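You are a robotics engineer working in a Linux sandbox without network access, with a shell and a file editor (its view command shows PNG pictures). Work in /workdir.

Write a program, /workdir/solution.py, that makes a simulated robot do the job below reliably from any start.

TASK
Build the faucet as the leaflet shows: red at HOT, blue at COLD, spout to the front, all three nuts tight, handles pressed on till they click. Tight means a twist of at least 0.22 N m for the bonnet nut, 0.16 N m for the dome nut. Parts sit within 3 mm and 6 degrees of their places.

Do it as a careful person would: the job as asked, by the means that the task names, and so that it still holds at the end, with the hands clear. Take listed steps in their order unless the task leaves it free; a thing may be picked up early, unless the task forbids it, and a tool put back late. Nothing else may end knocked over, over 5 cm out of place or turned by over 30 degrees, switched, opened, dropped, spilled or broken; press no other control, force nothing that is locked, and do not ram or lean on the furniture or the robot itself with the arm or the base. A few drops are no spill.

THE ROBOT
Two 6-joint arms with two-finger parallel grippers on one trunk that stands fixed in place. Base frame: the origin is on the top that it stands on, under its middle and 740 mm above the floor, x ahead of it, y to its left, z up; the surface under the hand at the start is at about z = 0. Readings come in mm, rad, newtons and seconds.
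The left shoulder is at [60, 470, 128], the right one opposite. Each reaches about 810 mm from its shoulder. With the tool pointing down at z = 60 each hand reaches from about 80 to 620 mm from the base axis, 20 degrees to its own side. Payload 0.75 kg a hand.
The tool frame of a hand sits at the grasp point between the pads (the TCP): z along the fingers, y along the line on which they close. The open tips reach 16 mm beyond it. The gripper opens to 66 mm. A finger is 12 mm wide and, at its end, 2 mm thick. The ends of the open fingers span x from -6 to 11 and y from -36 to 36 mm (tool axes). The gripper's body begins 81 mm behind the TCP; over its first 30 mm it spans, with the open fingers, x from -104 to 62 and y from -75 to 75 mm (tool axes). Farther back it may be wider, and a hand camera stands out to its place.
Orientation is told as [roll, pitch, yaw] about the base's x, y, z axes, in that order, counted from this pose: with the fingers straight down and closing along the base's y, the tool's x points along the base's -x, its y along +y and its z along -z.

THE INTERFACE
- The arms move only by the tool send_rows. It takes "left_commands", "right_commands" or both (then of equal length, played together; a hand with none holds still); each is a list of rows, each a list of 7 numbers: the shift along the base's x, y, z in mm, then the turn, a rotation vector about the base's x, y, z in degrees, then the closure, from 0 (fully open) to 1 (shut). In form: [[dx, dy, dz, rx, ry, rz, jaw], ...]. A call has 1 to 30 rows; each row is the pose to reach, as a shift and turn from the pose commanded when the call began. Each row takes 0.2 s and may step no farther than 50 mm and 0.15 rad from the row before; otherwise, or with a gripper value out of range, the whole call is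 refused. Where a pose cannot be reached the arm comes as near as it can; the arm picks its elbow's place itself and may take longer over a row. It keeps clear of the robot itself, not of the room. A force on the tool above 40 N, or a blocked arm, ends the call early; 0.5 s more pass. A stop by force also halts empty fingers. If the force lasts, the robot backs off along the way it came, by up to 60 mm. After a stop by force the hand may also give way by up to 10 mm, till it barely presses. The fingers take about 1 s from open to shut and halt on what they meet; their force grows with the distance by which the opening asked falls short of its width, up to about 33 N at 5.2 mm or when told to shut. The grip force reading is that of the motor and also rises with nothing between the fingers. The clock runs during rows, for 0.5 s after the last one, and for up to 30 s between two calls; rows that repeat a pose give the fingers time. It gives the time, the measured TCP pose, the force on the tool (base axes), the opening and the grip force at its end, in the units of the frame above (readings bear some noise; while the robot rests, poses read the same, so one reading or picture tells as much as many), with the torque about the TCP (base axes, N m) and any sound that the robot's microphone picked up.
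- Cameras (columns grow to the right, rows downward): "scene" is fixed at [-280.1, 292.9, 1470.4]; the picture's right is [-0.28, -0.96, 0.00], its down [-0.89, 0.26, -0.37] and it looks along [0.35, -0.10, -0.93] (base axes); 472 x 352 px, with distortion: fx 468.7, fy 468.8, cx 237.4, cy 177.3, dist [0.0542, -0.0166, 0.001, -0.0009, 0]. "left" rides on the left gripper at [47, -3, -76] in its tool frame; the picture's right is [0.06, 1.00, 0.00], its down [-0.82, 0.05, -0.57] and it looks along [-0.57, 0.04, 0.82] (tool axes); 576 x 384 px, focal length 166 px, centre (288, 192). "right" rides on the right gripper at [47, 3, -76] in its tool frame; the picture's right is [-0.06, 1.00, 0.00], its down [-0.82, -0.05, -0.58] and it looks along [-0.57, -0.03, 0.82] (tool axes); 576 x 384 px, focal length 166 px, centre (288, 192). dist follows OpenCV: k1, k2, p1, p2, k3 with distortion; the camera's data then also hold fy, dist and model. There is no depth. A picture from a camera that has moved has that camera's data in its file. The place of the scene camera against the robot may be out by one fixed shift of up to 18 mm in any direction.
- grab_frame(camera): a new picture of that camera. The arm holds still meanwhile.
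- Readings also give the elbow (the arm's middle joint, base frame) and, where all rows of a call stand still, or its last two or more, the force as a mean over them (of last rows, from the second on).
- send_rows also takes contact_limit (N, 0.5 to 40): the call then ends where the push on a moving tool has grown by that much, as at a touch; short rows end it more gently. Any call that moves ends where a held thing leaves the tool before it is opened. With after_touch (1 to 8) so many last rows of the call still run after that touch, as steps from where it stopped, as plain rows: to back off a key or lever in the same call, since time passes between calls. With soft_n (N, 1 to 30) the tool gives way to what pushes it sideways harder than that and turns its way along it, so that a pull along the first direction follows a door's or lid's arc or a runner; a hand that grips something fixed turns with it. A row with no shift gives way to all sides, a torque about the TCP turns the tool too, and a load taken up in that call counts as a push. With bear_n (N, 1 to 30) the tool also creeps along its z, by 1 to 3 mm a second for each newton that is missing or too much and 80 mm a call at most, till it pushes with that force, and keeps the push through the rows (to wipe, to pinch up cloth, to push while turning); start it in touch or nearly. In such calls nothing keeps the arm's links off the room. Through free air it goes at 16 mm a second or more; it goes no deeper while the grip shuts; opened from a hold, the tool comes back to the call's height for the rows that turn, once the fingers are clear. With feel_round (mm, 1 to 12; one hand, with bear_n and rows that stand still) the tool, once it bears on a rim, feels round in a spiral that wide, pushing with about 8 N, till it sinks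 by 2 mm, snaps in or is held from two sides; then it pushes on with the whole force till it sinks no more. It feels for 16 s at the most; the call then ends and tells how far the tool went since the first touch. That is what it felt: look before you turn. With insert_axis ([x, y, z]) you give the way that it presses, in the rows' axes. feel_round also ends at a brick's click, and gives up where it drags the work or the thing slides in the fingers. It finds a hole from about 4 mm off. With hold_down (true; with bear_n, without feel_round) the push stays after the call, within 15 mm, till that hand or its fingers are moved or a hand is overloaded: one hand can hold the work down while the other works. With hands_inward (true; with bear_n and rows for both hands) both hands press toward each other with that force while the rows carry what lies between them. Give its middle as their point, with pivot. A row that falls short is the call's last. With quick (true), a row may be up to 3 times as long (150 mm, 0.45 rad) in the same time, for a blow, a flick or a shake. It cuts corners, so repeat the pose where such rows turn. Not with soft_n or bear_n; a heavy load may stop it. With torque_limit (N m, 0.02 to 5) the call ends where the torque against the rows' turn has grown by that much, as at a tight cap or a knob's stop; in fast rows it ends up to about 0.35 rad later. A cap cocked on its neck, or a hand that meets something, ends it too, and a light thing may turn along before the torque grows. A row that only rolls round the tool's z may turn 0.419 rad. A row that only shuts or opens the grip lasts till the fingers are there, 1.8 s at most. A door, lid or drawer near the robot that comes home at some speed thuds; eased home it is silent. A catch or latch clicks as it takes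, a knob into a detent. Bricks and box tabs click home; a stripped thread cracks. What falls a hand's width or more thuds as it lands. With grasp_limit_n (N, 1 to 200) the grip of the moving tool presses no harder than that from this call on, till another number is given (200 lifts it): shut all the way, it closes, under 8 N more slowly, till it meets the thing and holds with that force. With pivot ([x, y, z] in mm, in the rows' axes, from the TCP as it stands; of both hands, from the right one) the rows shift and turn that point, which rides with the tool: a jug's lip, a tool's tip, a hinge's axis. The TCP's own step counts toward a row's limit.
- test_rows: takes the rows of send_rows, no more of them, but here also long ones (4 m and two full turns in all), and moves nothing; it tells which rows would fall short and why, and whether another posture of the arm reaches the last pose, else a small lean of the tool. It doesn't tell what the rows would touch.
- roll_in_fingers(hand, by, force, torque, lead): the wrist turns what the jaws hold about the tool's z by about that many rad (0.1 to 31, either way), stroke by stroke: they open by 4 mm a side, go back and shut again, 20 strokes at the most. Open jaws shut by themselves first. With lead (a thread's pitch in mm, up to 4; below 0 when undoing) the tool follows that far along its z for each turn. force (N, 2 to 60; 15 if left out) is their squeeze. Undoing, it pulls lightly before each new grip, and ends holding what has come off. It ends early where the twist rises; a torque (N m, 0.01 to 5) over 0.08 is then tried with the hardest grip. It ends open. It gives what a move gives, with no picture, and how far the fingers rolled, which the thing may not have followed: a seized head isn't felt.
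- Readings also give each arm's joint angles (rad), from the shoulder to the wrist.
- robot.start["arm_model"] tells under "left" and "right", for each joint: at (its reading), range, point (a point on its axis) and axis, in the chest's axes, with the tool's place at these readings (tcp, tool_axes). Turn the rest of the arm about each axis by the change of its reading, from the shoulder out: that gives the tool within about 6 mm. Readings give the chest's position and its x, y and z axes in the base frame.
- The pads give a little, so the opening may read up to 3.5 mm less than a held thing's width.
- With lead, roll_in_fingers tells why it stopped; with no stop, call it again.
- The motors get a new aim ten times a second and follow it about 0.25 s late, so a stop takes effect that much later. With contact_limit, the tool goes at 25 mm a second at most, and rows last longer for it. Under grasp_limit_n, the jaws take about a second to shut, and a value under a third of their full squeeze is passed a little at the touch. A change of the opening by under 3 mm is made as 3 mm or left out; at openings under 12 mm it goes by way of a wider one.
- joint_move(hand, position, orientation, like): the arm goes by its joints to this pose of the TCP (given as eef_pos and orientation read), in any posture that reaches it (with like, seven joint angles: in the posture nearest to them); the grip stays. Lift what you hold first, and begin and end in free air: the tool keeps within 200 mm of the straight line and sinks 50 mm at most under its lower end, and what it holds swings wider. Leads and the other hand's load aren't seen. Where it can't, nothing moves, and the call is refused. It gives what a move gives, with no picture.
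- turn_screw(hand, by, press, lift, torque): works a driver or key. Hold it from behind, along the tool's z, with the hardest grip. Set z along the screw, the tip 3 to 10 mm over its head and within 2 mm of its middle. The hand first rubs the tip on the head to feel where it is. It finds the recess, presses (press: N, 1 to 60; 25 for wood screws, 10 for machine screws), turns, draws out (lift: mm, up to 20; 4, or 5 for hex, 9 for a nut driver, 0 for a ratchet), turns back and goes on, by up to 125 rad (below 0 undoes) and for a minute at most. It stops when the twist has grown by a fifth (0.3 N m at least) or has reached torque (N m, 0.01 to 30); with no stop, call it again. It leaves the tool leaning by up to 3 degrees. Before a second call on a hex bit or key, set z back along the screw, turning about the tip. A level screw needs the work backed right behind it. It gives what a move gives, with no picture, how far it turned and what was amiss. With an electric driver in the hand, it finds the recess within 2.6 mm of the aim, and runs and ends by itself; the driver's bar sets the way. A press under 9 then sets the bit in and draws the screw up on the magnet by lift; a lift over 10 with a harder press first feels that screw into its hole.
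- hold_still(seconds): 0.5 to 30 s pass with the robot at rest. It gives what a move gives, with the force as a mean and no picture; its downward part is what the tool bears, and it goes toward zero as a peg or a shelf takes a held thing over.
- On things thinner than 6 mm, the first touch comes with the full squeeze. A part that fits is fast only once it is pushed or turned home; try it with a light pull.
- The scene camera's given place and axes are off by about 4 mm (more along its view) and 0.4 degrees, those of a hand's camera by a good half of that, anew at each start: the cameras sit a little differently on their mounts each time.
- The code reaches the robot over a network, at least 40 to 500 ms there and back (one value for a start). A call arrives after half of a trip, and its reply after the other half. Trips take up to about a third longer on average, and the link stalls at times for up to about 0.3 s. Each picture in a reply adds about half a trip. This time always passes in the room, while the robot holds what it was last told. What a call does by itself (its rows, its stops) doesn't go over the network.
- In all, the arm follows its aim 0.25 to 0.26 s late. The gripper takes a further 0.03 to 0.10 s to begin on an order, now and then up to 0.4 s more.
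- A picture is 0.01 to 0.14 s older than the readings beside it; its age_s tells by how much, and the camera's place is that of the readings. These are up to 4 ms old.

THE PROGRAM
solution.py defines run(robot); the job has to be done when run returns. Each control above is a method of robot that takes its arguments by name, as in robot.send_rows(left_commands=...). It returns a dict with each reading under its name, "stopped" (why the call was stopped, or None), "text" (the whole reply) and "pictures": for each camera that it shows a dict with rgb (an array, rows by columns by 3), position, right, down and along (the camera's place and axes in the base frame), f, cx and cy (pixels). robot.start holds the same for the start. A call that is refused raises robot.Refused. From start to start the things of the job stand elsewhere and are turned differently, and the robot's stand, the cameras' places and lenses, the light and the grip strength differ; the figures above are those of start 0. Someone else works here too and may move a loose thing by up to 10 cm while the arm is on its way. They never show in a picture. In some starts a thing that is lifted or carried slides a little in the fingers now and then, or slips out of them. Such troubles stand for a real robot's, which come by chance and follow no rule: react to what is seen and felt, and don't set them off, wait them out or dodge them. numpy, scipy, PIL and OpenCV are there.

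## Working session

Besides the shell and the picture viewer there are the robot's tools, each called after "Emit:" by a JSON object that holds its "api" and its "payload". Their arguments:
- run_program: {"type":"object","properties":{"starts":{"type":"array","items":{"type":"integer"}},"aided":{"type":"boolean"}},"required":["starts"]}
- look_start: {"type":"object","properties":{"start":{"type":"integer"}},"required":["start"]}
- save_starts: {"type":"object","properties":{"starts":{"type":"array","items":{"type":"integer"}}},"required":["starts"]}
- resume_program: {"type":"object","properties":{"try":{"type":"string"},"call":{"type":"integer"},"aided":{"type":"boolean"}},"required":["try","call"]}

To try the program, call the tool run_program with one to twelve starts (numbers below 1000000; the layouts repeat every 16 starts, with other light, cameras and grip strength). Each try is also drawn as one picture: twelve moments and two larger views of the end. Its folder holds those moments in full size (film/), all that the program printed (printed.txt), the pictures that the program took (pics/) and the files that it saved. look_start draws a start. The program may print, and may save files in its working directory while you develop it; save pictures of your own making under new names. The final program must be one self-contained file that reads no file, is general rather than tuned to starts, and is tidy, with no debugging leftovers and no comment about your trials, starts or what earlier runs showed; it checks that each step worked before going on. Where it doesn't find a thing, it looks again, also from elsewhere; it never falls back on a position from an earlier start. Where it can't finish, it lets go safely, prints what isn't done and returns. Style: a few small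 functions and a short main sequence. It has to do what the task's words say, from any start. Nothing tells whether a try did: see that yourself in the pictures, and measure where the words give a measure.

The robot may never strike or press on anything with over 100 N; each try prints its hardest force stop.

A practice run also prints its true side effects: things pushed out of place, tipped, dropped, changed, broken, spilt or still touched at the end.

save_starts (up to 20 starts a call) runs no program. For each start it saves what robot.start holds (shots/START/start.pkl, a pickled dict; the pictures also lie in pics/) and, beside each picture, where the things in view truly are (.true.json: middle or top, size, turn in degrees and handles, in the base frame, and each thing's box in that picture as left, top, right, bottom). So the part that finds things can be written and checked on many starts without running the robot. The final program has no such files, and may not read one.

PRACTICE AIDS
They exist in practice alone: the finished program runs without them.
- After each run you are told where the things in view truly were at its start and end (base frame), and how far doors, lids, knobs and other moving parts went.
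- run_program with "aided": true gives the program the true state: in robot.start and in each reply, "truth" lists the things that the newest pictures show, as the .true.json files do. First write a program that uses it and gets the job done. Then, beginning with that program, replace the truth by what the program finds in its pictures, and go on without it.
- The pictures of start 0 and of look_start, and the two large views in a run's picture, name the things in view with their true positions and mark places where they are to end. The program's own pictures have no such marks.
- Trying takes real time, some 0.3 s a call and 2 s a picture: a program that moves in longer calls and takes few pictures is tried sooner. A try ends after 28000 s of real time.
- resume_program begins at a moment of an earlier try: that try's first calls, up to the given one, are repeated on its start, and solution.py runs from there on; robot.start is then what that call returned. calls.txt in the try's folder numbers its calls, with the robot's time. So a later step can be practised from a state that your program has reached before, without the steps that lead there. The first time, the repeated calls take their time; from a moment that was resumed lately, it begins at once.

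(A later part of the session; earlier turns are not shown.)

```bash
cd /workdir && cat src/c1_shapes.py src/c2_models.py src/c4_fit.py
```

```text
# ------------------------------------------------------------------ shapes

class Lathe:
    """A solid of revolution. The profile lists (radius, height, paint of the next face) anticlockwise."""

    def __init__(self, profile, pose=None):
        self.pose = np.eye(4) if pose is None else pose
        self.back = np.linalg.inv(self.pose)
        self.corners = np.array([p[:2] for p in profile], float)
        self.paints = np.array([p[2] for p in profile])
        self.sides = np.roll(self.corners, -1, axis=0) - self.corners
        self.normals = unit(self.sides[:, ::-1] * [1, -1])
        self.real = self.corners[:, 0] + self.corners[:, 0] + self.sides[:, 0] > 0
        self.low = self.corners[:, 1].min() - 8
        self.field = self.distance_field()

    def distance_field(self):
        width, height = (4 * (self.corners.max(0) - [0, self.low] + 8)).astype(int)
        solid = np.zeros((height, width), np.uint8)
        cv2.fillPoly(solid, [np.round(4 * (self.corners - [0, self.low])).astype(np.int32)], 1)
        inside, outside = (cv2.distanceTransform(m, cv2.DIST_L2, cv2.DIST_MASK_PRECISE) for m in (solid, 1 - solid))
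        return (outside - np.maximum(inside - 1, 0)) / 4

    def distance(self, points):
        p = apply(self.back, points)
        r, z = 4 * np.hypot(p[..., 0], p[..., 1]), 4 * (p[..., 2] - self.low)
        row, column = np.clip(z, 0, len(self.field) - 1), np.minimum(r, self.field.shape[1] - 1)
        return self.field[(row + 0.5).astype(int), (column + 0.5).astype(int)] + np.hypot(r - column, z - row) / 4

    def edges(self, eye, step):
        """Points and directions of the rims and outlines that show from the eye."""
        eye = apply(self.back, eye)
        points, directions = [], []
        for k, (r, z) in enumerate(self.corners):
            before, after = self.normals[k - 1], self.normals[k]
            if r > 0:
                out = circle(max(int(6.3 * r / step), 8))
                sight = np.column_stack([out @ eye - r, np.full(len(out), eye[2] - z)])
                sharp = before @ after < 0.75 or self.paints[k - 1] != self.paints[k]
                keep = ((sight @ before > 0) != (sight @ after > 0)) | (sharp & (sight @ after > 0))
                points.append(r * out[keep] + z * UP)
                directions.append(np.cross(UP, out[keep]))
            cosine = (after[0] * r - after[1] * (eye[2] - z)) / max(after[0] * np.hypot(*eye[:2]), 1e-6)
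            if self.real[k] and after[0] > 0.05 and abs(cosine) < 1:
                along = self.corners[k] + np.outer(midpoints(np.linalg.norm(self.sides[k]), step), self.sides[k])
                for sign in (-1, 1):
                    out = turn_z(heading(eye) + sign * np.arccos(cosine))[:, 0]
                    points.append(along @ [out, UP])
                    directions.append(np.tile(unit(self.sides[k] @ [out, UP]), (len(along), 1)))
        return apply(self.pose, np.concatenate(points)), np.concatenate(directions) @ self.pose[:3, :3].T

    def skin(self, step):
        """Points spread over the surface, with their normals and paints."""
        rows = []
        for corner, side, normal, paint in zip(*(a[self.real] for a in (self.corners, self.sides, self.normals, self.paints))):
            for r, z in corner + np.outer(midpoints(np.linalg.norm(side), step), side):
                out = circle(max(int(6.3 * r / step), 3))
                rows.append(np.column_stack([r * out + z * UP, normal[0] * out + normal[1] * UP, np.full(len(out), paint)]))
        rows = np.concatenate(rows)
        return apply(self.pose, rows[:, :3]), rows[:, 3:6] @ self.pose[:3, :3].T, rows[:, 6].astype(int)


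class Slab:
    """An upright block, with its ends rounded by the given radius."""

    def __init__(self, centre, size, paint=OTHER, radius=0.0):
        self.centre, self.half, self.paint, self.radius = np.array(centre, float), np.array(size) / 2, paint, radius

    def distance(self, points):
        d = np.abs(points - self.centre) - self.half + [self.radius, self.radius, 0]
        flat = np.linalg.norm(np.maximum(d[..., :2], 0), axis=-1) + np.minimum(d[..., :2].max(-1), 0) - self.radius
        return np.hypot(np.maximum(flat, 0), np.maximum(d[..., 2], 0)) + np.minimum(np.maximum(flat, d[..., 2]), 0)

    def outline(self, step):
        points, normals = [], []
        for k in range(4):
            axes = turn_z(k * np.pi / 2)
            a, b = np.abs(self.half @ axes)[:2] - self.radius
            for t in midpoints(2 * b, step) if b else []:
                points.append(axes @ [a + self.radius, b * (2 * t - 1), 0])
                normals.append(axes[:, 0])
            for t in midpoints(1.57 * self.radius, step) if self.radius else []:
                normals.append(axes @ turn_z(t * np.pi / 2)[:, 0])
                points.append(axes @ [a, b, 0] + self.radius * normals[-1])
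        return np.array(points) + self.centre, np.array(normals)

    def edges(self, eye, step):
        points, normals = self.outline(3 * step)
        lift = self.half[2] * UP
        return np.concatenate([points + lift, points - lift]), np.tile(np.cross(UP, normals), (2, 1))

    def skin(self, step):
        x, y = np.meshgrid(*((2 * midpoints(2 * h, 3 * step) - 1) * h for h in self.half[:2]))
        top = self.centre + np.column_stack([x.ravel(), y.ravel(), np.full(x.size, self.half[2])])
        top = top[self.distance(top) < 0.1]
        return top, np.tile(UP, (len(top), 1)), np.full(len(top), self.paint)


class Shape:
    """Solids joined into one rigid thing."""

    def __init__(self, *solids):
        self.solids = solids
        points, normals, paints = (np.concatenate(a) for a in zip(*(solid.skin(2.5) for solid in solids)))
        outer = self.distance(points + 0.6 * normals) > 0.2
        self.points, self.normals, self.paints = points[outer], normals[outer], paints[outer]
        self.middle = (points.min(0) + points.max(0)) / 2
        self.size = np.linalg.norm(points - self.middle, axis=1).max()

    def distance(self, points):
        return np.min([solid.distance(points) for solid in self.solids], axis=0)

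    def edges(self, eye, step):
        return (np.concatenate(a) for a in zip(*(solid.edges(eye, step) for solid in self.solids)))


def circle(count):
    angles = (np.arange(count) + 0.5) * 2 * np.pi / count
    return np.column_stack([np.cos(angles), np.sin(angles), np.zeros(count)])


def midpoints(length, step):
    count = max(round(length / step), 1)
    return (np.arange(count) + 0.5) / count


def rod(start, end, radius, paint):
    start, end = np.array(start, float), np.array(end, float)
    length = np.linalg.norm(end - start)
    profile = [(0, 0, paint), (radius, 0, paint), (radius, length, paint), (0, length, paint)]
    return Lathe(profile, frame(start, swivel(UP, end - start)))


def swivel(a, b):
    """The shortest turn from one direction to another."""
    return Rotation.align_vectors([b], [a])[0].as_matrix()


# ------------------------------------------------- the things of the job

SEAT_SPACING = 101.6
PIPE = unit(np.array([123.0, 0.0, 55.0]))


def cartridge_shape(paint):
    return Shape(Lathe([(0, 0, paint), (7.5, 0, paint), (8.5, 1, paint), (8.5, 17, BRASS), (11, 17, BRASS), (11, 19, BRASS),
                        (8, 19, paint), (8, 32, paint), (7, 33, paint), (3.8, 33, BRASS), (3.8, 48, BRASS), (3, 49, BRASS),
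                        (0, 49, BRASS)]))


def handle_shape(paint):
    hub = Lathe([(4, 0, paint), (10, 0, paint), (11, 8, paint), (11, 25, paint), (10.3, 26, paint), (9.3, 26, GREY), (0, 26, OTHER),
                 (0, 14, OTHER), (4, 14, OTHER)])
    spoke = [(0, 9, paint), (3.6, 9, paint), (3.6, 21, paint), (5, 24, paint), (5, 26.5, paint), (3.5, 29, paint), (0, 30, paint)]
    return Shape(hub, *(Lathe(spoke, frame(20 * UP, turn_z(k * np.pi / 2) @ turn_y(np.pi / 2))) for k in range(4)))


def base_shape():
    seat = [(0, 55, BRASS), (12, 55, BRASS), (12, 64, BRASS), (13.3, 65, BRASS), (13.3, 73.5, BRASS), (12, 75, BRASS),
            (9.5, 75, BRASS), (9.3, 60, BRASS), (0, 60, BRASS)]
    post = [(0, 55, GREY), (21.5, 55, GREY), (21.5, 66, GREY), (12, 66, BRASS), (12, 113, BRASS), (10.5, 115, BRASS),
            (8, 115, BRASS), (8, 124.5, BRASS), (6.5, 126, BRASS), (0, 126, BRASS)]
    return Shape(Slab((0, 0, 20), (300, 110, 40), WOOD), Slab((0, 0, 50), (262, 58, 20), GREY, 29), Lathe(post),
                 *(Lathe(seat, frame((x, 0, 0))) for x in (-SEAT_SPACING, SEAT_SPACING)),
                 *(rod((x, -42, 39), (x, -42, 40.3), 6.8, paint) for x, paint in ((-124.7, RED), (124.7, BLUE))))


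def spout_shape():
    hub = Lathe([(12.3, 0, CHROME), (19.5, 0, CHROME), (19.5, 43, CHROME), (12.3, 43, OTHER)])
    bends = [(15, 0, 21.5), (53, 0, 25.5), (176, 0, 80.5), (186, 0, 79), (190.5, 0, 70), (190.5, 0, 56)]
    return Shape(hub, *(rod(a, b, 8.2, CHROME) for a, b in zip(bends, bends[1:])), rod((190.5, 0, 38), (190.5, 0, 57), 10.8, CHROME))


def fittings_shape():
    """The sockets and pegs on the parts board."""
    socket = [(9, 12, WOOD), (12.5, 12, WOOD), (12.5, 22, WOOD), (9, 22, WOOD)]
    return Shape(*(Lathe(socket, frame((x, -35, 0))) for x in (-9, 67)),
                 rod((100, 38, 12), (100, 38, 40), 11.5, WOOD), rod((-90, 38, 12), (-90, 38, 50), 9, WOOD))


SHAPES = {
    "base": base_shape(),
    "board": Shape(Slab((0, 0, 6), (280, 150, 12), WOOD)),
    "fittings": fittings_shape(),
    "leaflet": Shape(Slab((148.5, 0, -1), (297, 420, 2), GREY)),
    "hot cartridge": cartridge_shape(RED),
    "cold cartridge": cartridge_shape(BLUE),
    "bonnet nut": Shape(Lathe([(13.5, 0, BRASS), (16.6, 0, BRASS), (16.6, 15, BRASS), (16, 16, BRASS), (8.5, 16, OTHER),
                               (8.5, 13, OTHER), (13.5, 13, OTHER)])),
    "bell cover": Shape(Lathe([(23, 0, CHROME), (25.5, 0, CHROME), (25.5, 2.5, CHROME), (23, 8, CHROME), (21, 20, CHROME),
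                               (18.5, 28, CHROME), (8.5, 28, OTHER), (8.5, 23, OTHER), (18, 23, OTHER)])),
    "bearing ring": Shape(Lathe([(12.4, 0, GREY), (19.5, 0, GREY), (19.5, 4, GREY), (12.4, 4, GREY)])),
    "spout": spout_shape(),
    "dome nut": Shape(Lathe([(8, 0, CHROME), (19, 0, CHROME), (19, 13, CHROME), (18, 16, GREY), (13, 19.7, GREY),
                             (0, 22, OTHER), (0, 13, OTHER), (8, 13, OTHER)])),
    "hot handle": handle_shape(RED),
    "cold handle": handle_shape(BLUE),
}


# ----------------------------------------------------------- model fitting

SIGHT_STEPS = np.geomspace(1.2, 130, 24)


@dataclass
class Thing:
    name: str
    pose: np.ndarray
    shape: Shape = None
    score: float = 0.0

    def __post_init__(self):
        self.shape = self.shape or SHAPES[self.name]

    @property
    def at(self):
        return self.pose[:3, 3]

    @property
    def axis(self):
        return self.pose[:3, 2]

    @property
    def middle(self):
        return apply(self.pose, self.shape.middle)

    def moved(self, pose):
        return Thing(self.name, pose, self.shape)

    def distance(self, points):
        return self.shape.distance((points - self.at) @ self.pose[:3, :3])


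def in_sight(view, points, things):
    """Which points the view shows, unhidden by the fingers or the things."""
    seen = view.sample(view.free, points) > 0
    for thing in things:
        rays = unit(view.eye - points)
        along = np.maximum(((thing.middle - points) * rays).sum(1), 0)
        near = seen & (np.linalg.norm(points + along[:, None] * rays - thing.middle, axis=1) < thing.shape.size)
        if near.any():
            depth = thing.distance(points[near, None] + rays[near, None] * SIGHT_STEPS[:, None])
            seen[near] = (depth.min(1) > -0.25) & (thing.distance(points[near]) > -0.4)
    return seen


def visible_edges(thing, view, others):
    step = np.clip(np.linalg.norm(thing.middle - view.eye) / 70, 1.2, 4)
    points, directions = thing.shape.edges(apply(np.linalg.inv(thing.pose), view.eye), step)
    seen = in_sight(view, apply(thing.pose, points), [thing, *others])
    return points[seen], directions[seen]


def edge_pixels(view, pose, points, directions):
    """Where edges lie in the picture, and their normals there."""
    pixels = view.project(apply(pose, points))
    return pixels, unit(view.project(apply(pose, points + 0.1 * directions)) - pixels)[:, ::-1] * [1, -1]


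def edge_strength(view, pixels, normals, offsets):
    """How clearly the picture has an edge with these normals, 0 to 1, at offsets along them."""
    slopes = read_pixels(view.slopes, pixels[:, None] + offsets[:, None] * normals[:, None])
    n = normals[:, None, None].astype(np.float32)
    across = ((slopes[..., :3] * n[..., 0] + slopes[..., 3:] * n[..., 1]) ** 2).sum(-1)
    strength = np.sqrt(np.maximum(across - 2 * ((slopes ** 2).sum(-1) - across), 0))
    return strength / (strength + 0.04)


def nearest_edges(view, pixels, normals, reach):
    """For each model point, the offset to the picture's best edge nearby, and that edge's strength."""
    offsets = np.arange(-2 * reach - 1, 2 * reach + 1.01, 0.5)
    strength = edge_strength(view, pixels, normals, offsets)
    before, here, after = strength[:, :-2], strength[:, 1:-1], strength[:, 2:]
    merit = here * ((here > before) & (here >= after)) * np.exp(-0.25 * (offsets[1:-1] / reach) ** 2)
    best = np.arange(len(pixels)), merit.argmax(1)
    refine = 0.25 * (after - before)[best] / np.maximum((2 * here - before - after)[best], 1e-4)
    return offsets[1:-1][best[1]] + np.clip(refine, -0.3, 0.3), merit[best]


def fit(thing, views, spread, others=(), axes=np.eye(3), reaches=(3, 2, 1.2, 0.8)):
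    """Moves a thing until its edges lie on those of the pictures.

    The spread tells how far it may shift along, and turn about, each of the axes."""
    basis = np.kron(np.eye(2), axes) * spread
    start, centre, x = thing, thing.middle, np.zeros(6)
    for reach in reaches:
        edges = [visible_edges(thing, view, others) for view in views]
        for _ in range(2):
            rows, misses, weights = [np.zeros((0, 6))], [[]], [[]]
            for view, (points, directions) in zip(views, edges):
                if len(points) > 5:
                    pixels, normals = edge_pixels(view, thing.pose, points, directions)
                    miss, weight = nearest_edges(view, pixels, normals, reach)
                    world = apply(thing.pose, points)
                    pull = np.column_stack([((view.project(world + 0.1 * e) - pixels) * normals).sum(1) * 10 for e in np.eye(3)])
                    rows.append(np.hstack([pull, np.cross(world - thing.middle, pull)]) @ basis)
                    misses.append(miss)
                    weights.append(weight ** 2)
            rows, misses, weights = map(np.concatenate, (rows, misses, weights))
            step = np.zeros(6)
            for _ in range(5):
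                weighted = rows.T * weights / (1 + ((misses - rows @ step) / (0.5 * reach)) ** 2)
                step = np.linalg.solve(weighted @ rows + np.eye(6), weighted @ misses - x)
            x += step
            twist = basis @ x
            thing = start.moved(frame(centre + twist[:3], turn(twist[3:])) @ frame(-centre) @ start.pose)
    return thing
```

```bash
cd /workdir && cat src/c5_find.py src/c6_calib.py
```

```text
# ---------------------------------------------------------- finding things

CELL = 2.0
GRID = plane_grid([-40, -360, 0], [0, CELL, 0], [CELL, 0, 0], 560, 380)


def paint_map(views, height):
    """The paints that the views show on a level plane; the nearest view counts most."""
    points, total, weights = GRID + height * UP, 0, 1e-6
    for view in views:
        pixels = view.project(points)
        weight = read_pixels(view.free, pixels) * (4e4 / ((points - view.eye) ** 2).sum(-1)) ** 1.5
        total, weights = total + read_pixels(view.paints, pixels) * weight[..., None], weights + weight
    return (total / weights[..., None]).astype(np.float32)


level_map = lru_cache(12)(paint_map)


def disc(radius):
    size = 2 * int(radius / CELL) + 1
    return cv2.getStructuringElement(cv2.MORPH_ELLIPSE, (size, size))


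def patches(layer, radius):
    """Middles of the round patches in a map, the clearest first."""
    inner, outer = (cv2.filter2D(layer, -1, disc(r) / disc(r).sum()) for r in (radius, 1.42 * radius + 3))
    contrast = np.pad((inner - outer)[10:-10, 10:-10], 10)
    peaks = (contrast == cv2.dilate(contrast, disc(12))) & (contrast > 0.04)
    return GRID[peaks][np.argsort(-contrast[peaks])]


def painted_skin(shape, poses, count):
    """Points of the skin whose paint is known, in each pose, with their normals and paints."""
    painted = np.flatnonzero(shape.paints != OTHER)
    chosen = painted[(np.arange(count) * 0.618 % 1 * len(painted)).astype(int)]
    turned = np.swapaxes(poses[:, :3, :3], 1, 2)
    return shape.points[chosen] @ turned + poses[:, None, :3, 3], shape.normals[chosen] @ turned, shape.paints[chosen]


def paint_shown(view, points, normals, paints):
    """How large each skin point is in the view, and how much it has its paint. Chrome is grey where it mirrors the room."""
    pixels, rays = view.project(points), view.eye - points
    distance = np.linalg.norm(rays, axis=-1)
    facing = (rays * normals).sum(-1) / distance
    telling = (paints != CHROME) | (2 * facing * normals[..., 2] - rays[..., 2] / distance > 0.1)
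    size = np.maximum(facing, 0) * telling * read_pixels(view.free, pixels) / distance ** 2
    return size, read_pixels(view.paints, pixels)[:, np.arange(len(paints)), paints % 6]


def likeness(shape, poses, views, count):
    """For each pose, how much more of the shape's skin shows its own paint than does not."""
    skin = painted_skin(shape, poses, count)
    return sum((size * (shown - 0.4)).sum(1) for size, shown in (paint_shown(view, *skin) for view in views))


def likeliest(name, poses, views, count=200):
    poses = np.array(poses)
    chunks = np.array_split(poses, len(poses) // 500 + 1)
    return Thing(name, poses[np.argmax(np.concatenate([likeness(SHAPES[name], chunk, views, count) for chunk in chunks]))])


def rate(thing, views, others=()):
    """How clearly the views show the thing's edges and its paints, each from 0 to 1."""
    edges, paints = np.array([0, 1e-5]), np.array([0, 1e-5])
    skin = painted_skin(thing.shape, thing.pose[None], 400)
    for view in views:
        points, directions = visible_edges(thing, view, others)
        if len(points) > 5:
            strength = edge_strength(view, *edge_pixels(view, thing.pose, points, directions), np.array([-0.7, 0, 0.7]))
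            edges += np.array([strength.max(1).sum(), len(points)]) / np.sum((view.eye - thing.middle) ** 2)
        size, shown = paint_shown(view, *skin)
        size = size[0] * in_sight(view, skin[0][0] + 0.3 * skin[1][0], [thing, *others])
        paints += [size @ shown[0], size.sum()]
    return edges[0] / edges[1], paints[0] / paints[1]


def best_views(views, point, others=(), count=5):
    """The nearest views that have a point in sight."""
    seeing = [view for view in views if in_sight(view, np.array([point], float), others)[0]]
    return sorted(seeing, key=lambda view: np.linalg.norm(view.eye - point))[:count]


def spread_out(pose, reach, step, yaws):
    """The pose shifted over a square and turned by each of the yaws, in degrees."""
    shifts = np.arange(-reach, reach + 0.1, step)
    return [frame(pose[:3, 3] + [x, y, 0], turn_z(np.radians(yaw)) @ pose[:3, :3])
            for x in shifts for y in shifts for yaw in yaws]


def find_large(name, poses, views):
    thing = likeliest(name, poses, views)
    thing = likeliest(name, spread_out(thing.pose, 12, 4, (-4, -2, 0, 2, 4)), views, 600)
    return fit(thing, views, [8, 8, 1, 0, 0, 0.06], reaches=(4, 3, 2, 1.2))


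def find_base(views):
    seats = patches(paint_map(views, 72)[..., BRASS], 14)[:25]
    poses = [frame((a + b) / 2, turn_z(heading(b - a))) for a, b in itertools.combinations(seats, 2)
             if abs(np.linalg.norm(b - a) - 2 * SEAT_SPACING) < 16]
    if not poses:
        raise Trouble("the base is not in sight")
    base = find_large("base", poses, views)
    dots = apply(base.pose, [(x, y, 40) for y in (-42, 42) for x in (-124.7, 124.7)])
    shown = sum(view.sample(view.paints, dots) * in_sight(view, dots + UP, [base])[:, None] for view in views)
    if shown[0, RED] + shown[1, BLUE] < shown[3, RED] + shown[2, BLUE]:
        base = base.moved(base.pose @ frame(axes=turn_z(np.pi)))
    return base


def find_board(views):
    places = patches(paint_map(views, 12)[..., WOOD], 80)[:3]
    board = find_large("board", [p for at in places for p in spread_out(frame(at), 60, 20, range(0, 180, 10))], views)
    return max(board, board.moved(board.pose @ frame(axes=turn_z(np.pi))), key=lambda way: rate(Thing("fittings", way.pose), views)[0])


def find_leaflet(views):
    return find_large("leaflet", spread_out(frame((520, 170, 0), turn_y(np.radians(-62.5))), 120, 15, (-5, 0, 5)), views)


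@dataclass
class Look:
    """How a part shows from above in one of the ways it can rest."""
    paint: int
    spot: tuple
    radius: float
    yaws: int = 1
    lean: tuple = (0, 0, 0)


def cartridge_looks(paint):
    return [Look(paint, (0, 0, 26), 10), Look(paint, (0, 0, 16), 12, 24, (0, 104, 0)), Look(paint, (0, 0, 16), 12, 24, (0, 78, 0))]


def handle_looks(paint):
    return [Look(paint, (0, 0, 21), 26, 36), Look(paint, (0, 0, 16), 26, 36, (0, 180, 0))]


LOOKS = {
    "spout": [Look(GREY, (0, 0, 43), 19, 120), Look(GREY, (0, 0, 43), 19, 120, (0, 17, 0)),
              Look(GREY, (0, 0, 21), 20, 120, (90, 2.5, 0)), Look(GREY, (0, 0, 21), 20, 120, (-90, 2.5, 0))],
    "hot handle": handle_looks(RED),
    "cold handle": handle_looks(BLUE),
    "hot cartridge": cartridge_looks(RED),
    "cold cartridge": cartridge_looks(BLUE),
    "bonnet nut": [Look(BRASS, (0, 0, 14), 17), Look(BRASS, (0, 0, 2), 17, 1, (0, 180, 0))],
    "bearing ring": [Look(GREY, (0, 0, 4), 20)],
    "bell cover": [Look(GREY, (0, 0, 28), 19)],
    "dome nut": [Look(GREY, (0, 0, 18), 17), Look(GREY, (0, 0, 0), 19, 1, (0, 180, 0))],
}


# ------------------------------------------------------------- calibration

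def plane_features(view, grid):
    """Features of the picture as laid flat on a plane: their cells, turns, descriptors and rays."""
    grey = cv2.cvtColor(view.rgb, cv2.COLOR_RGB2GRAY)
    grey = cv2.convertScaleAbs(grey, alpha=230 / np.percentile(grey, 99))
    mask = cv2.erode(view.sample(view.clear_of_fingers(10), grid), np.ones((9, 9)))
    keys, descriptors = cv2.SIFT_create(900, contrastThreshold=0.02).detectAndCompute(view.sample(grey, grid), mask)
    if len(keys) < 10:
        return None
    cells = np.array([key.pt for key in keys]) - 0.25
    points = grid[0, 0] + cells @ [grid[0, 1] - grid[0, 0], grid[1, 0] - grid[0, 0]]
    return cells, np.radians([key.angle for key in keys]), descriptors, view.local_rays(view.project(points))


def match_features(a, b):
    """Pairs of rays to the same spots of a plane, from two pictures."""
    near = (np.linalg.norm(a[0][:, None] - b[0], axis=2) < 90) & (np.abs(wrap(a[1][:, None] - b[1])) < 0.5)
    best = cv2.BFMatcher().knnMatch(a[2], b[2], 2, mask=near.astype(np.uint8))
    pairs = np.array([(m[0].queryIdx, m[0].trainIdx) for m in best if len(m) == 2 and m[0].distance < 0.72 * m[1].distance])
    if len(pairs) < 12:
        return None
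    inliers = cv2.findHomography(a[0][pairs[:, 0]], b[0][pairs[:, 1]], cv2.RANSAC, 2.5)[1]
    if inliers is None or inliers.sum() < 12:
        return None
    pairs = pairs[inliers.ravel() > 0]
    return a[3][pairs[:, 0]], b[3][pairs[:, 1]]


def shared_rays(views):
    """All matches among the views: the two views' numbers and the two rays of each."""
    leaflet = plane_grid([500, 480, -30], [0, -1.2, 0], [0.41, 0, 1.13], 500, 280)
    table = plane_grid([0, 680, 15], [0, -1.5, 0], [1.5, 0, 0], 800, 420)
    found = []
    for grid in (leaflet, table):
        features = [plane_features(view, grid) for view in views]
        for i, j in itertools.combinations(range(len(views)), 2):
            rays = features[i] and features[j] and match_features(features[i], features[j])
            if rays:
                found.append((np.tile([i, j], (len(rays[0]), 1)), *rays))
    if not found:
        raise Trouble("the pictures have nothing in common")
    return [np.concatenate(column) for column in zip(*found)]


def edge_marks(view, pose, points, directions, reach):
    """Model points, where the picture has them, and the edges' normals scaled by their clearness."""
    pixels, normals = edge_pixels(view, pose, points, directions)
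    miss, weight = nearest_edges(view, pixels, normals, reach)
    return points, pixels + miss[:, None] * normals, normals * weight[:, None]


def model_marks(views, things, reach):
    """Edge marks of the things and of the fingers, with the numbers of their views and bodies."""
    sides = [(a * [1, s, 1], (b - a) * [1, s, 1]) for a, b in zip(FINGER_OUTLINE, FINGER_OUTLINE[1:]) for s in (-1, 1)]
    fingers = np.array([(start + t * side, unit(side)) for start, side in sides for t in (0.2, 0.4, 0.6, 0.8)])
    marks = []
    for i, view in enumerate(views):
        marks.append((np.tile([i, len(things) + i], (len(fingers), 1)), *edge_marks(view, view.tool, *fingers.swapaxes(0, 1), reach)))
        for k, thing in enumerate(things):
            points, directions = visible_edges(thing, view, [other for other in things if other is not thing])
            if len(points) > 20 and np.linalg.norm(thing.middle - view.eye) < 500:
                chosen = slice(None, None, len(points) // int(thing.shape.size / 2 + 10) + 1)
                marks.append((np.tile([i, k], (len(points[chosen]), 1)),
                              *edge_marks(view, thing.pose, points[chosen], directions[chosen], reach)))
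    return [np.concatenate(column) for column in zip(*marks)]


def calibrate(arms, views, matches, things=(), stages=((0.05, 4), (0.015, 3), (0.005, 2), (0.002, 1))):
    """Finds the joints' zero errors and the cameras' mounts that make matched rays meet and models fit.

    The things stay at their heights; they are returned as shifted and turned."""
    pairs, first, second = matches
    spread = np.r_[np.tile([0.04] * 6 + [2.5] * 3 + [0.003] * 3, 2), np.tile([20, 20, 0.1], len(things))]
    focals, centres = np.array([[view.focal] for view in views]), np.array([view.centre for view in views])

    def apply_guess(x):
        values = x * spread
        for arm, errors in zip(arms, values[:24].reshape(2, -1)):
            arm.errors = errors
        for view in views:
            view.locate()
        return [thing.moved(frame(thing.at + [dx, dy, 0], turn_z(yaw) @ thing.pose[:3, :3]))
                for thing, (dx, dy, yaw) in zip(things, values[24:].reshape(-1, 3))]

    def misses(x, noise, reach, numbers, points, pixels, normals):
        bodies = np.array([thing.pose for thing in apply_guess(x)] + [view.tool for view in views])
        cameras = np.array([view.camera for view in views])
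        a, b = (np.einsum("nij,nj->ni", cameras[k, :3, :3], rays) for k, rays in zip(pairs.T, (first, second)))
        base = unit(cameras[pairs[:, 1], :3, 3] - cameras[pairs[:, 0], :3, 3])
        normal = np.cross(base, a)
        apart = (normal * b).sum(1) / np.sqrt((normal ** 2).sum(1) + (np.cross(base, b) ** 2).sum(1))
        local = (np.linalg.inv(cameras)[:, None] @ bodies)[numbers[:, 0], numbers[:, 1]]
        local = np.einsum("nij,nj->ni", local[:, :3, :3], points) + local[:, :3, 3]
        seen = centres[numbers[:, 0]] + focals[numbers[:, 0]] * local[:, :2] / local[:, 2:]
        return np.r_[apart / noise, ((seen - pixels) * normals).sum(1) / (0.5 * reach), 0.5 * x]

    x = np.r_[arms[0].errors, arms[1].errors, np.zeros(3 * len(things))] / spread
    for noise, reach in stages:
        marks = model_marks(views, apply_guess(x), reach)
        x = least_squares(misses, x, loss="cauchy", max_nfev=8, args=(noise, reach, *marks)).x
    return apply_guess(x)
```

```bash
cd /workdir && cat src/c7_world.py src/d_tour.py src/e_plan.py
```

```text
# ------------------------------------------------------------------- world

BOARD_TOP, CLUTTER_HEIGHT = 12.0, 105.0


class Hull:
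    """A convex obstacle: what lies behind all of its planes, each given by a point and a normal."""

    def __init__(self, *planes):
        self.normals = unit(np.array([normal for _, normal in planes], float))
        self.levels = np.array([np.dot(point, normal) for (point, _), normal in zip(planes, self.normals)])

    def distance(self, points):
        return (points @ self.normals.T - self.levels).max(-1)


class Clutter:
    """Unknown things on the table, taken as columns over their footprints."""

    def __init__(self, footprint):
        inside, outside = (cv2.distanceTransform(m, cv2.DIST_L2, 5) for m in (footprint, 1 - footprint))
        self.field = CELL * (outside - inside)

    def distance(self, points):
        row, column = (np.clip((points[..., k] - GRID[0, 0, k]) / CELL + 0.5, 0, self.field.shape[k] - 1).astype(int) for k in (0, 1))
        return np.maximum(self.field[row, column], points[..., 2] - CLUTTER_HEIGHT)


def robot_body():
    foot = Shape(Lathe([(0, 0, OTHER), (105, 0, OTHER), (105, 10, OTHER), (68, 10, OTHER), (68, 85, OTHER),
                        (50, 85, OTHER), (50, 170, OTHER), (0, 170, OTHER)]))
    mast = Shape(rod((0, 0, 0), (0, 0, 35), 50, OTHER), rod((0, 0, 0), (0, 0, 105), 40, OTHER),
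                 rod((0, 0, 90), (-80, -10, 550), 28, OTHER))
    return [Thing("mast", np.eye(4), mast)] + [Thing("foot", frame(at * [1, 1, 0]), foot) for at in SHOULDERS.values()]


def leaflet_stand(leaflet):
    """The space under the leaflet and its back leaf."""
    across, normal = leaflet.pose[:3, 1], leaflet.axis
    ridge = apply(leaflet.pose, [297, 0, 0])
    return Hull((ridge, normal), (ridge, unit(normal * [-1, -1, 0]) + [0, 0, 0.2]), (ridge, UP),
                (ridge + 212 * across, across), (ridge - 212 * across, -across))


def bare_map(views):
    """Where some view shows bare table or wood."""
    shown = [view.sample(view.paints[..., WOOD:].sum(-1) * view.free, GRID) for view in views]
    return np.max([cv2.blur(layer, (5, 5)) for layer in shown], axis=0) > 0.8


def find_wall(bare):
    """The wall along the table's left edge, if there is one within reach."""
    rows = (GRID[:, 0, 0] > 200) & (GRID[:, 0, 0] < 560)
    x, y = GRID[rows, 0, 0], (bare[rows] * GRID[rows, :, 1]).max(1) + 3
    slope = np.median((y[60:] - y[:-60]) / (x[60:] - x[:-60]))
    return Hull(((0, np.median(y - slope * x), 0), (slope, -1, 0)))


class World:
    """What is known of the table and the things on it."""

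    def __init__(self, views, base, board):
        self.base, self.board, self.leaflet = base, board, find_leaflet(views)
        self.fittings, self.loose, self.mounted = Thing("fittings", board.pose), [], []
        bare = bare_map(views)
        self.fixed, self.body = [find_wall(bare), leaflet_stand(self.leaflet)], robot_body()
        known = self.depth(GRID + 5 * UP) < 15
        footprint = ~bare & ~known & (paint_map(views, 0)[..., WOOD:].sum(-1) < 0.5)
        self.fixed.append(Clutter(cv2.morphologyEx(footprint.astype(np.uint8), cv2.MORPH_OPEN, disc(16))))

    def things(self, but=None):
        things = self.base, self.board, self.fittings, self.leaflet, *self.loose, *self.mounted
        return [thing for thing in things if thing is not but]

    def depth(self, points, but=None):
        """Distances of points from all that stands on the table, as far as they are small."""
        depth = np.min([obstacle.distance(points) for obstacle in self.fixed], axis=0)
        for thing in (*self.body, *self.things(but)):
            near = np.sum((points - thing.middle) ** 2, axis=-1) < (thing.shape.size + 65) ** 2
            depth[near] = np.minimum(depth[near], thing.distance(points[near]))
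        return depth

    def apart(self, points, but=None):
        """Distances of points from the loose parts, as seen from above."""
        skins = [apply(part.pose, part.shape.points)[:, :2] for part in self.loose if part is not but]
        return KDTree(np.concatenate([[(1e4, 0)], *skins])).query(points[..., :2])[0]

    def floors(self, name, points):
        """The heights at which a part may rest, each with a mask of the points where it may."""
        outside = self.board.distance(points * [1, 1, 0] + 6 * UP)
        floors = [(0.0, outside > -5), (BOARD_TOP, outside < 12)]
        return floors + [(BOARD_TOP + 8, outside < 0)] * (name == "bearing ring")

    def candidates(self, name, views, but=None, near=None, reach=np.inf):
        """The ways in which a part may be lying about, each fitted to the views, the best first."""
        others, found = self.things(but), []
        for look in LOOKS[name]:
            axes = Rotation.from_euler("xyz", look.lean, degrees=True).as_matrix()
            lift = axes[2] @ look.spot - (SHAPES[name].points @ axes[2]).min()
            for k, (floor, _) in enumerate(self.floors(name, GRID[0, :1])):
                spots = patches(level_map(tuple(views), 5 * round((floor + lift) / 5))[..., look.paint], look.radius)
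                spots = spots[self.floors(name, spots)[k][1]] + (floor + lift) * UP
                if near is not None:
                    spots = spots[np.linalg.norm((spots - near)[:, :2], axis=1) < reach]
                room = np.minimum(self.depth(spots, but) - min(lift, look.radius) / 2, self.apart(spots, but) - 0.7 * look.radius)
                for spot in spots[room > 0][:6]:
                    poses = [frame(spot, turn_z(2 * np.pi * n / look.yaws) @ axes) @ frame(-np.array(look.spot))
                             for n in range(look.yaws)]
                    found += self.try_poses(name, look, poses, best_views(views, spot, others), but)
        return sorted(found, key=lambda thing: -np.prod(thing.score))

    def try_poses(self, name, look, poses, views, but):
        if look.yaws > 1:
            skins = painted_skin(SHAPES[name], np.array(poses), 60)[0]
            poses = [pose for pose, depth in zip(poses, self.depth(skins, but)) if np.percentile(depth, 15) > -5]
        if not poses or not views:
            return []
        thing = likeliest(name, poses, views)
        thing = likeliest(name, spread_out(thing.pose, 6, 3, (-3, 0, 3) if look.yaws > 1 else (0,)), views, 400)
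        tilt = 0.1 if look.lean[1] % 180 else 0
        thing = fit(thing, views, [3, 3, 0.3 + 15 * tilt, tilt, tilt, 0.1 * (look.yaws > 1)], self.things(but))
        thing.score = rate(thing, views, self.things(but))
        return [thing]


TOURS = {
    "left": [((330, 490, 250), 0, 12, 0), ((480, 460, 240), 0, 0, 10), ((440, 400, 240), -10, -12, -15),
             ((430, 330, 250), 12, 0, -110), ((480, 200, 250), 8, -10, 10), ((370, 70, 240), -10, 0, 55),
             ((200, 140, 230), 10, 0, -120), ((200, 260, 230), 0, 5, 0), ((350, 250, 220), -12, 0, -25),
             ((330, 450, 250), -8, 0, 70)],
    "right": [((540, -190, 230), 0, -15, 5), ((450, -60, 240), 10, -18, 50), ((290, -30, 230), -8, -8, 10),
              ((190, -130, 220), 0, 0, 45), ((190, -170, 230), 0, 0, 170), ((330, -130, 230), 12, 0, 140),
              ((480, -150, 230), -12, -12, 80), ((380, -190, 220), 10, 0, 15)],
}
PARKED = {"left": hand_pose((330, 440, 270), 0, 0, 0), "right": hand_pose((350, -430, 270), 0, 0, 0)}


def park(arm):
    arm.swing(inverse(arm.side, PARKED[arm.side]))


def tour(arm):
    views = []
    for stop in TOURS[arm.side]:
        arm.swing(inverse(arm.side, hand_pose(*stop)), rest=2)
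        views.append(arm.look())
    park(arm)
    arm.mount = mean_frame([np.linalg.inv(view.read_pose) @ view.reported for view in views])
    arm.table_tint = table_tint(views)
    return views


def table_tint(views):
    grid = plane_grid([120, 300, 0], [0, -10, 0], [10, 0, 0], 50, 38).reshape(-1, 3)
    tints = np.concatenate([view.sample(view.tints(), grid[view.sample(view.free, grid) > 0]) for view in views])
    tint = np.median(tints, axis=0)
    for _ in range(4):
        tint = np.median(tints[np.linalg.norm(tints - tint, axis=1) < 0.06], axis=0)
    return tint


# ---------------------------------------------------------------- planning

TIP = 17.0
# Cross-sections of a finger: tool z, back and front x, inner and outer distance from its pad.
FINGER_LEVELS = np.array([(-70, -22, 24, 5, 42), (-45, -28, 28, 4, 24), (-20, -19, 18, 1, 19), (0, -8, 14, 0, 9), (TIP, -3, 8, 0, 2)])
HAND_BOXES = [((-20, 20), (-75, 75), (-98, -75)), ((30, 62), (-9, 9), (-90, -72)), ((-120, -35), (-22, 22), (-135, -95))]


@lru_cache(64)
def hand_points(gap):
    """Points on the hand, in its tool frame, each with the room that it needs."""
    rows = []
    for z in (TIP, 12, 6, 0, -8, -16, -25, -35, -45, -57, -70):
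        back, front, inner, outer = (np.interp(z, FINGER_LEVELS[:, 0], column) for column in FINGER_LEVELS[:, 1:].T)
        rows += [(x, sign * (gap / 2 + out), z, 1 + (TIP - z) / 15)
                 for x in (back, (back + front) / 2, front) for out in (inner, outer) for sign in (-1, 1)]
    for xs, ys, zs in HAND_BOXES:
        xs, ys = (np.linspace(low, high, int((high - low) / 20) + 2) for low, high in (xs, ys))
        rows += [(x, y, z, 8) for x in xs for y in ys for z in zs]
    return np.array(rows + [(0, 0, z, 48) for z in (-135, -170, -HAND_LENGTH)])


def posture(side, pose):
    """The joint angles for a tool pose, or None where the arm cannot take it."""
    q = inverse(side, pose)
    return q if within_limits(q) and q[2] > STRETCHED else None


def room_around(world, side, postures, gap, held=None, but=None):
    """For each posture, the room that is left at each point of the arm and of what it holds."""
    hand = hand_points(round(gap))
    if held:
        skin = apply(held.pose, held.shape.points[::len(held.shape.points) // 80])
        hand = np.vstack([hand, np.column_stack([skin, np.ones(len(skin))])])
    tools = np.array([forward(side, q) for q in postures])
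    elbows = SHOULDERS[side] + np.array([turn_z(q[0]) @ turn_y(q[1]) @ UPPER_ARM for q in postures])[:, None]
    wrists = (tools[:, :3, 3] - HAND_LENGTH * tools[:, :3, 2])[:, None]
    points = np.concatenate([hand[:, :3] @ np.swapaxes(tools[:, :3, :3], 1, 2) + tools[:, None, :3, 3],
                             elbows + np.linspace(0, 0.85, 6)[:, None] * (wrists - elbows),
                             elbows + np.array([[0.15], [0.3], [0.45]]) * (SHOULDERS[side] - elbows)], axis=1)
    return np.minimum(world.depth(points, but), points[..., 2]) - np.r_[hand[:, 3], np.full(9, 45)]


def awkwardness(world, side, routes, gap, but=None):
    """For each list of tool poses, how tight and how far out it is for the arm; infinite where it cannot be done."""
    costs = np.full(len(routes), np.inf)
    postures = [[posture(side, pose) for pose in route] for route in routes]
    able = [k for k, route in enumerate(postures) if all(q is not None for q in route)]
    if able:
        postures = np.array([postures[k] for k in able])
        room = room_around(world, side, postures.reshape(-1, 6), gap, but=but).reshape(len(able), -1)
        stretch = np.maximum(1 - postures[..., 2].min(1), 0) ** 2
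        costs[able] = np.where(room.min(1) > 0, np.sqrt(np.exp(-np.maximum(room, 0) / 3).sum(1)) + 8 * stretch, np.inf)
    return costs


def backed(pose, by):
    """The tool pose drawn back along its fingers."""
    return pose @ frame(-by * UP)


@dataclass
class Kind:
    """How a kind of part is gripped, and the heights of its foot on the base as it is put on."""
    pinch: tuple
    width: float
    home: float
    entry: float
    clear: float
    turns: int = 24
    gap: float = 0.0


KINDS = {
    "cartridge": Kind((0, 0, 26), 16, 60, 75, 75),
    "bonnet nut": Kind((0, 0, 9), 34, 66, 81, 109),
    "bell cover": Kind((0, 0, 13), 46, 60, 70, 109),
    "bearing ring": Kind((0, 0, 2), 39, 66, 115, 126),
    "spout": Kind((72, 0, 34), 16, 70, 115, 126, 1),
    "dome nut": Kind((0, 0, 8.5), 39, 113, 126, 126),
    "handle": Kind((0, 0, 11), 32, 95, 109, 109, 4),
}


def kind_of(name):
    return KINDS[name.removeprefix("hot ").removeprefix("cold ")]


def grasps(part):
    """Tool poses in the part's frame, in groups that differ only by the part's symmetry, each with its drawback."""
    kind = kind_of(part.name)
    if part.name == "spout":
        for roll, pitch, flip, reach in itertools.product(range(-90, 91, 15), (-25, 0, 25), (0, np.pi), (TIP, 10, 6)):
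            axes = turn(np.radians(roll) * PIPE) @ turn_y(np.radians(pitch)) @ turn_z(flip) @ DOWN
            yield [frame(kind.pinch, axes) @ frame((reach - TIP) * UP)], abs(roll) / 30 + abs(pitch) / 50 + (TIP - reach) / 10
        return
    level = heading(np.linalg.inv(part.pose)[:3, 2]) if abs(part.axis[2]) < 0.9 else 0
    spins = np.arange(kind.turns) * 2 * np.pi / kind.turns + (np.pi / 4 if kind.turns == 4 else level)
    for pitch in (0, -15, 15, -30, 30, -45, 45, -60, 60):
        tilted = frame(kind.pinch, turn_y(np.radians(pitch)) @ DOWN) @ frame((5 - TIP) * UP)
        yield [frame(axes=turn_z(spin)) @ tilted for spin in spins], 4 * np.sqrt(abs(pitch) / 15)


@dataclass
class Plan:
    arm: Arm
    part: Thing
    grasp: np.ndarray
    opening: float
    cost: float


def off_the_floor(world, tool, opening):
    """The tool pose, raised a little where its fingertips would come too near the table or the board."""
    tips = apply(tool, hand_points(round(opening))[:24, :3])
    floor = BOARD_TOP * (world.board.distance(tips * [1, 1, 0] + 6 * UP) < 2)
    return shifted(tool, np.clip(3.5 - (tips[:, 2] - floor).min(), 0, 4) * UP)


def ways_to_put(part, held, goal):
    """The tool poses that bring a held part to its goal."""
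    turns = kind_of(part.name).turns
    return [goal @ frame(axes=turn_z(2 * np.pi * k / turns)) @ np.linalg.inv(held) for k in range(turns)]


def put_costs(world, arm, part, tools, lifts):
    routes = [[shifted(tool, lift * UP) for lift in lifts] for tool in tools]
    return awkwardness(world, arm.side, routes, kind_of(part.name).width + 10, but=part)


def plan_move(world, arm, part, goal, lifts):
    """The best way for an arm to take a part and bring it down to a goal from the given heights over it."""
    best, width = Plan(arm, part, None, 0, np.inf), kind_of(part.name).width
    for group, drawback in sorted(grasps(part), key=lambda pair: pair[1]):
        tools = [part.pose @ grasp for grasp in group if (part.pose @ grasp)[2, 2] < -0.45]
        tools = [tool for tool in tools if abs(tool[2, 1]) < 0.1 or part.name == "spout"]
        if not tools or drawback > best.cost:
            continue
        drawback += put_costs(world, arm, part, ways_to_put(part, np.linalg.inv(group[0]), goal), lifts).min()
        for margin in (24, 14) if drawback < best.cost else ():
            opening = min(width + margin, OPEN)
            raised = [off_the_floor(world, tool, opening) for tool in tools]
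            costs = awkwardness(world, arm.side, [[tool, backed(tool, 20), backed(tool, 55)] for tool in raised], opening)
            costs += awkwardness(world, arm.side, [[shifted(tool, 45 * UP)] for tool in raised], width, but=part)
            costs += drawback + 20 / margin
            if costs.min() < best.cost:
                best = Plan(arm, part, np.linalg.inv(part.pose) @ raised[costs.argmin()], opening, costs.min())
    return best


def above(side, pose, height):
    """The posture at a height over a pose, drawn in as far as the arm needs."""
    pose = shifted(pose, max(height - pose[2, 3], 0) * UP)
    wrist = pose[:3, 3] - HAND_LENGTH * pose[:3, 2] - SHOULDERS[side]
    farthest = np.sqrt(max(597 ** 2 - wrist[2] ** 2, 1))
    return inverse(side, shifted(pose, min(farthest / np.hypot(*wrist[:2]) - 1, 0) * wrist * [1, 1, 0]))


def plan_path(world, arm, pose, held=None):
    """Postures that lead to a pose clear of all things, as low as that allows."""
    start, end, best = arm.planned, inverse(arm.side, pose), (-np.inf, None)
    middle = inverse(arm.side, PARKED[arm.side])
    for via, height in itertools.product(([], [np.r_[(start[0] + end[0]) / 2, middle[1:5], (start[5] + end[5]) / 2]]),
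                                         (0, 110, 150, 190, 240, 300)):
        stops = [start, above(arm.side, arm.goal, height), *via, above(arm.side, pose, height), end]
        if all(np.all((q > JOINT_LOW - 0.1) & (q < JOINT_HIGH + 0.1)) for q in stops):
            legs = [joint_path(arm.side, a, b) + [b] for a, b in zip(stops, stops[1:]) if np.abs(b - a).max() > 1e-3]
            path = [q for leg in legs for q in leg] or [end]
            checked = [start, *(q for a, b in zip([start] + path, path) for q in ((a + b) / 2, b))]
            room = room_around(world, arm.side, checked, arm.gap, held).min(1)
            spare = room.min() - min(18, room[0] - 1, room[-1] - 1)
            if spare >= 0:
                return path
            best = max(best, (room.min(), path), key=lambda pair: pair[0])
    if best[0] < 0:
        raise Trouble("the arm's way is blocked")
    return best[1]
```

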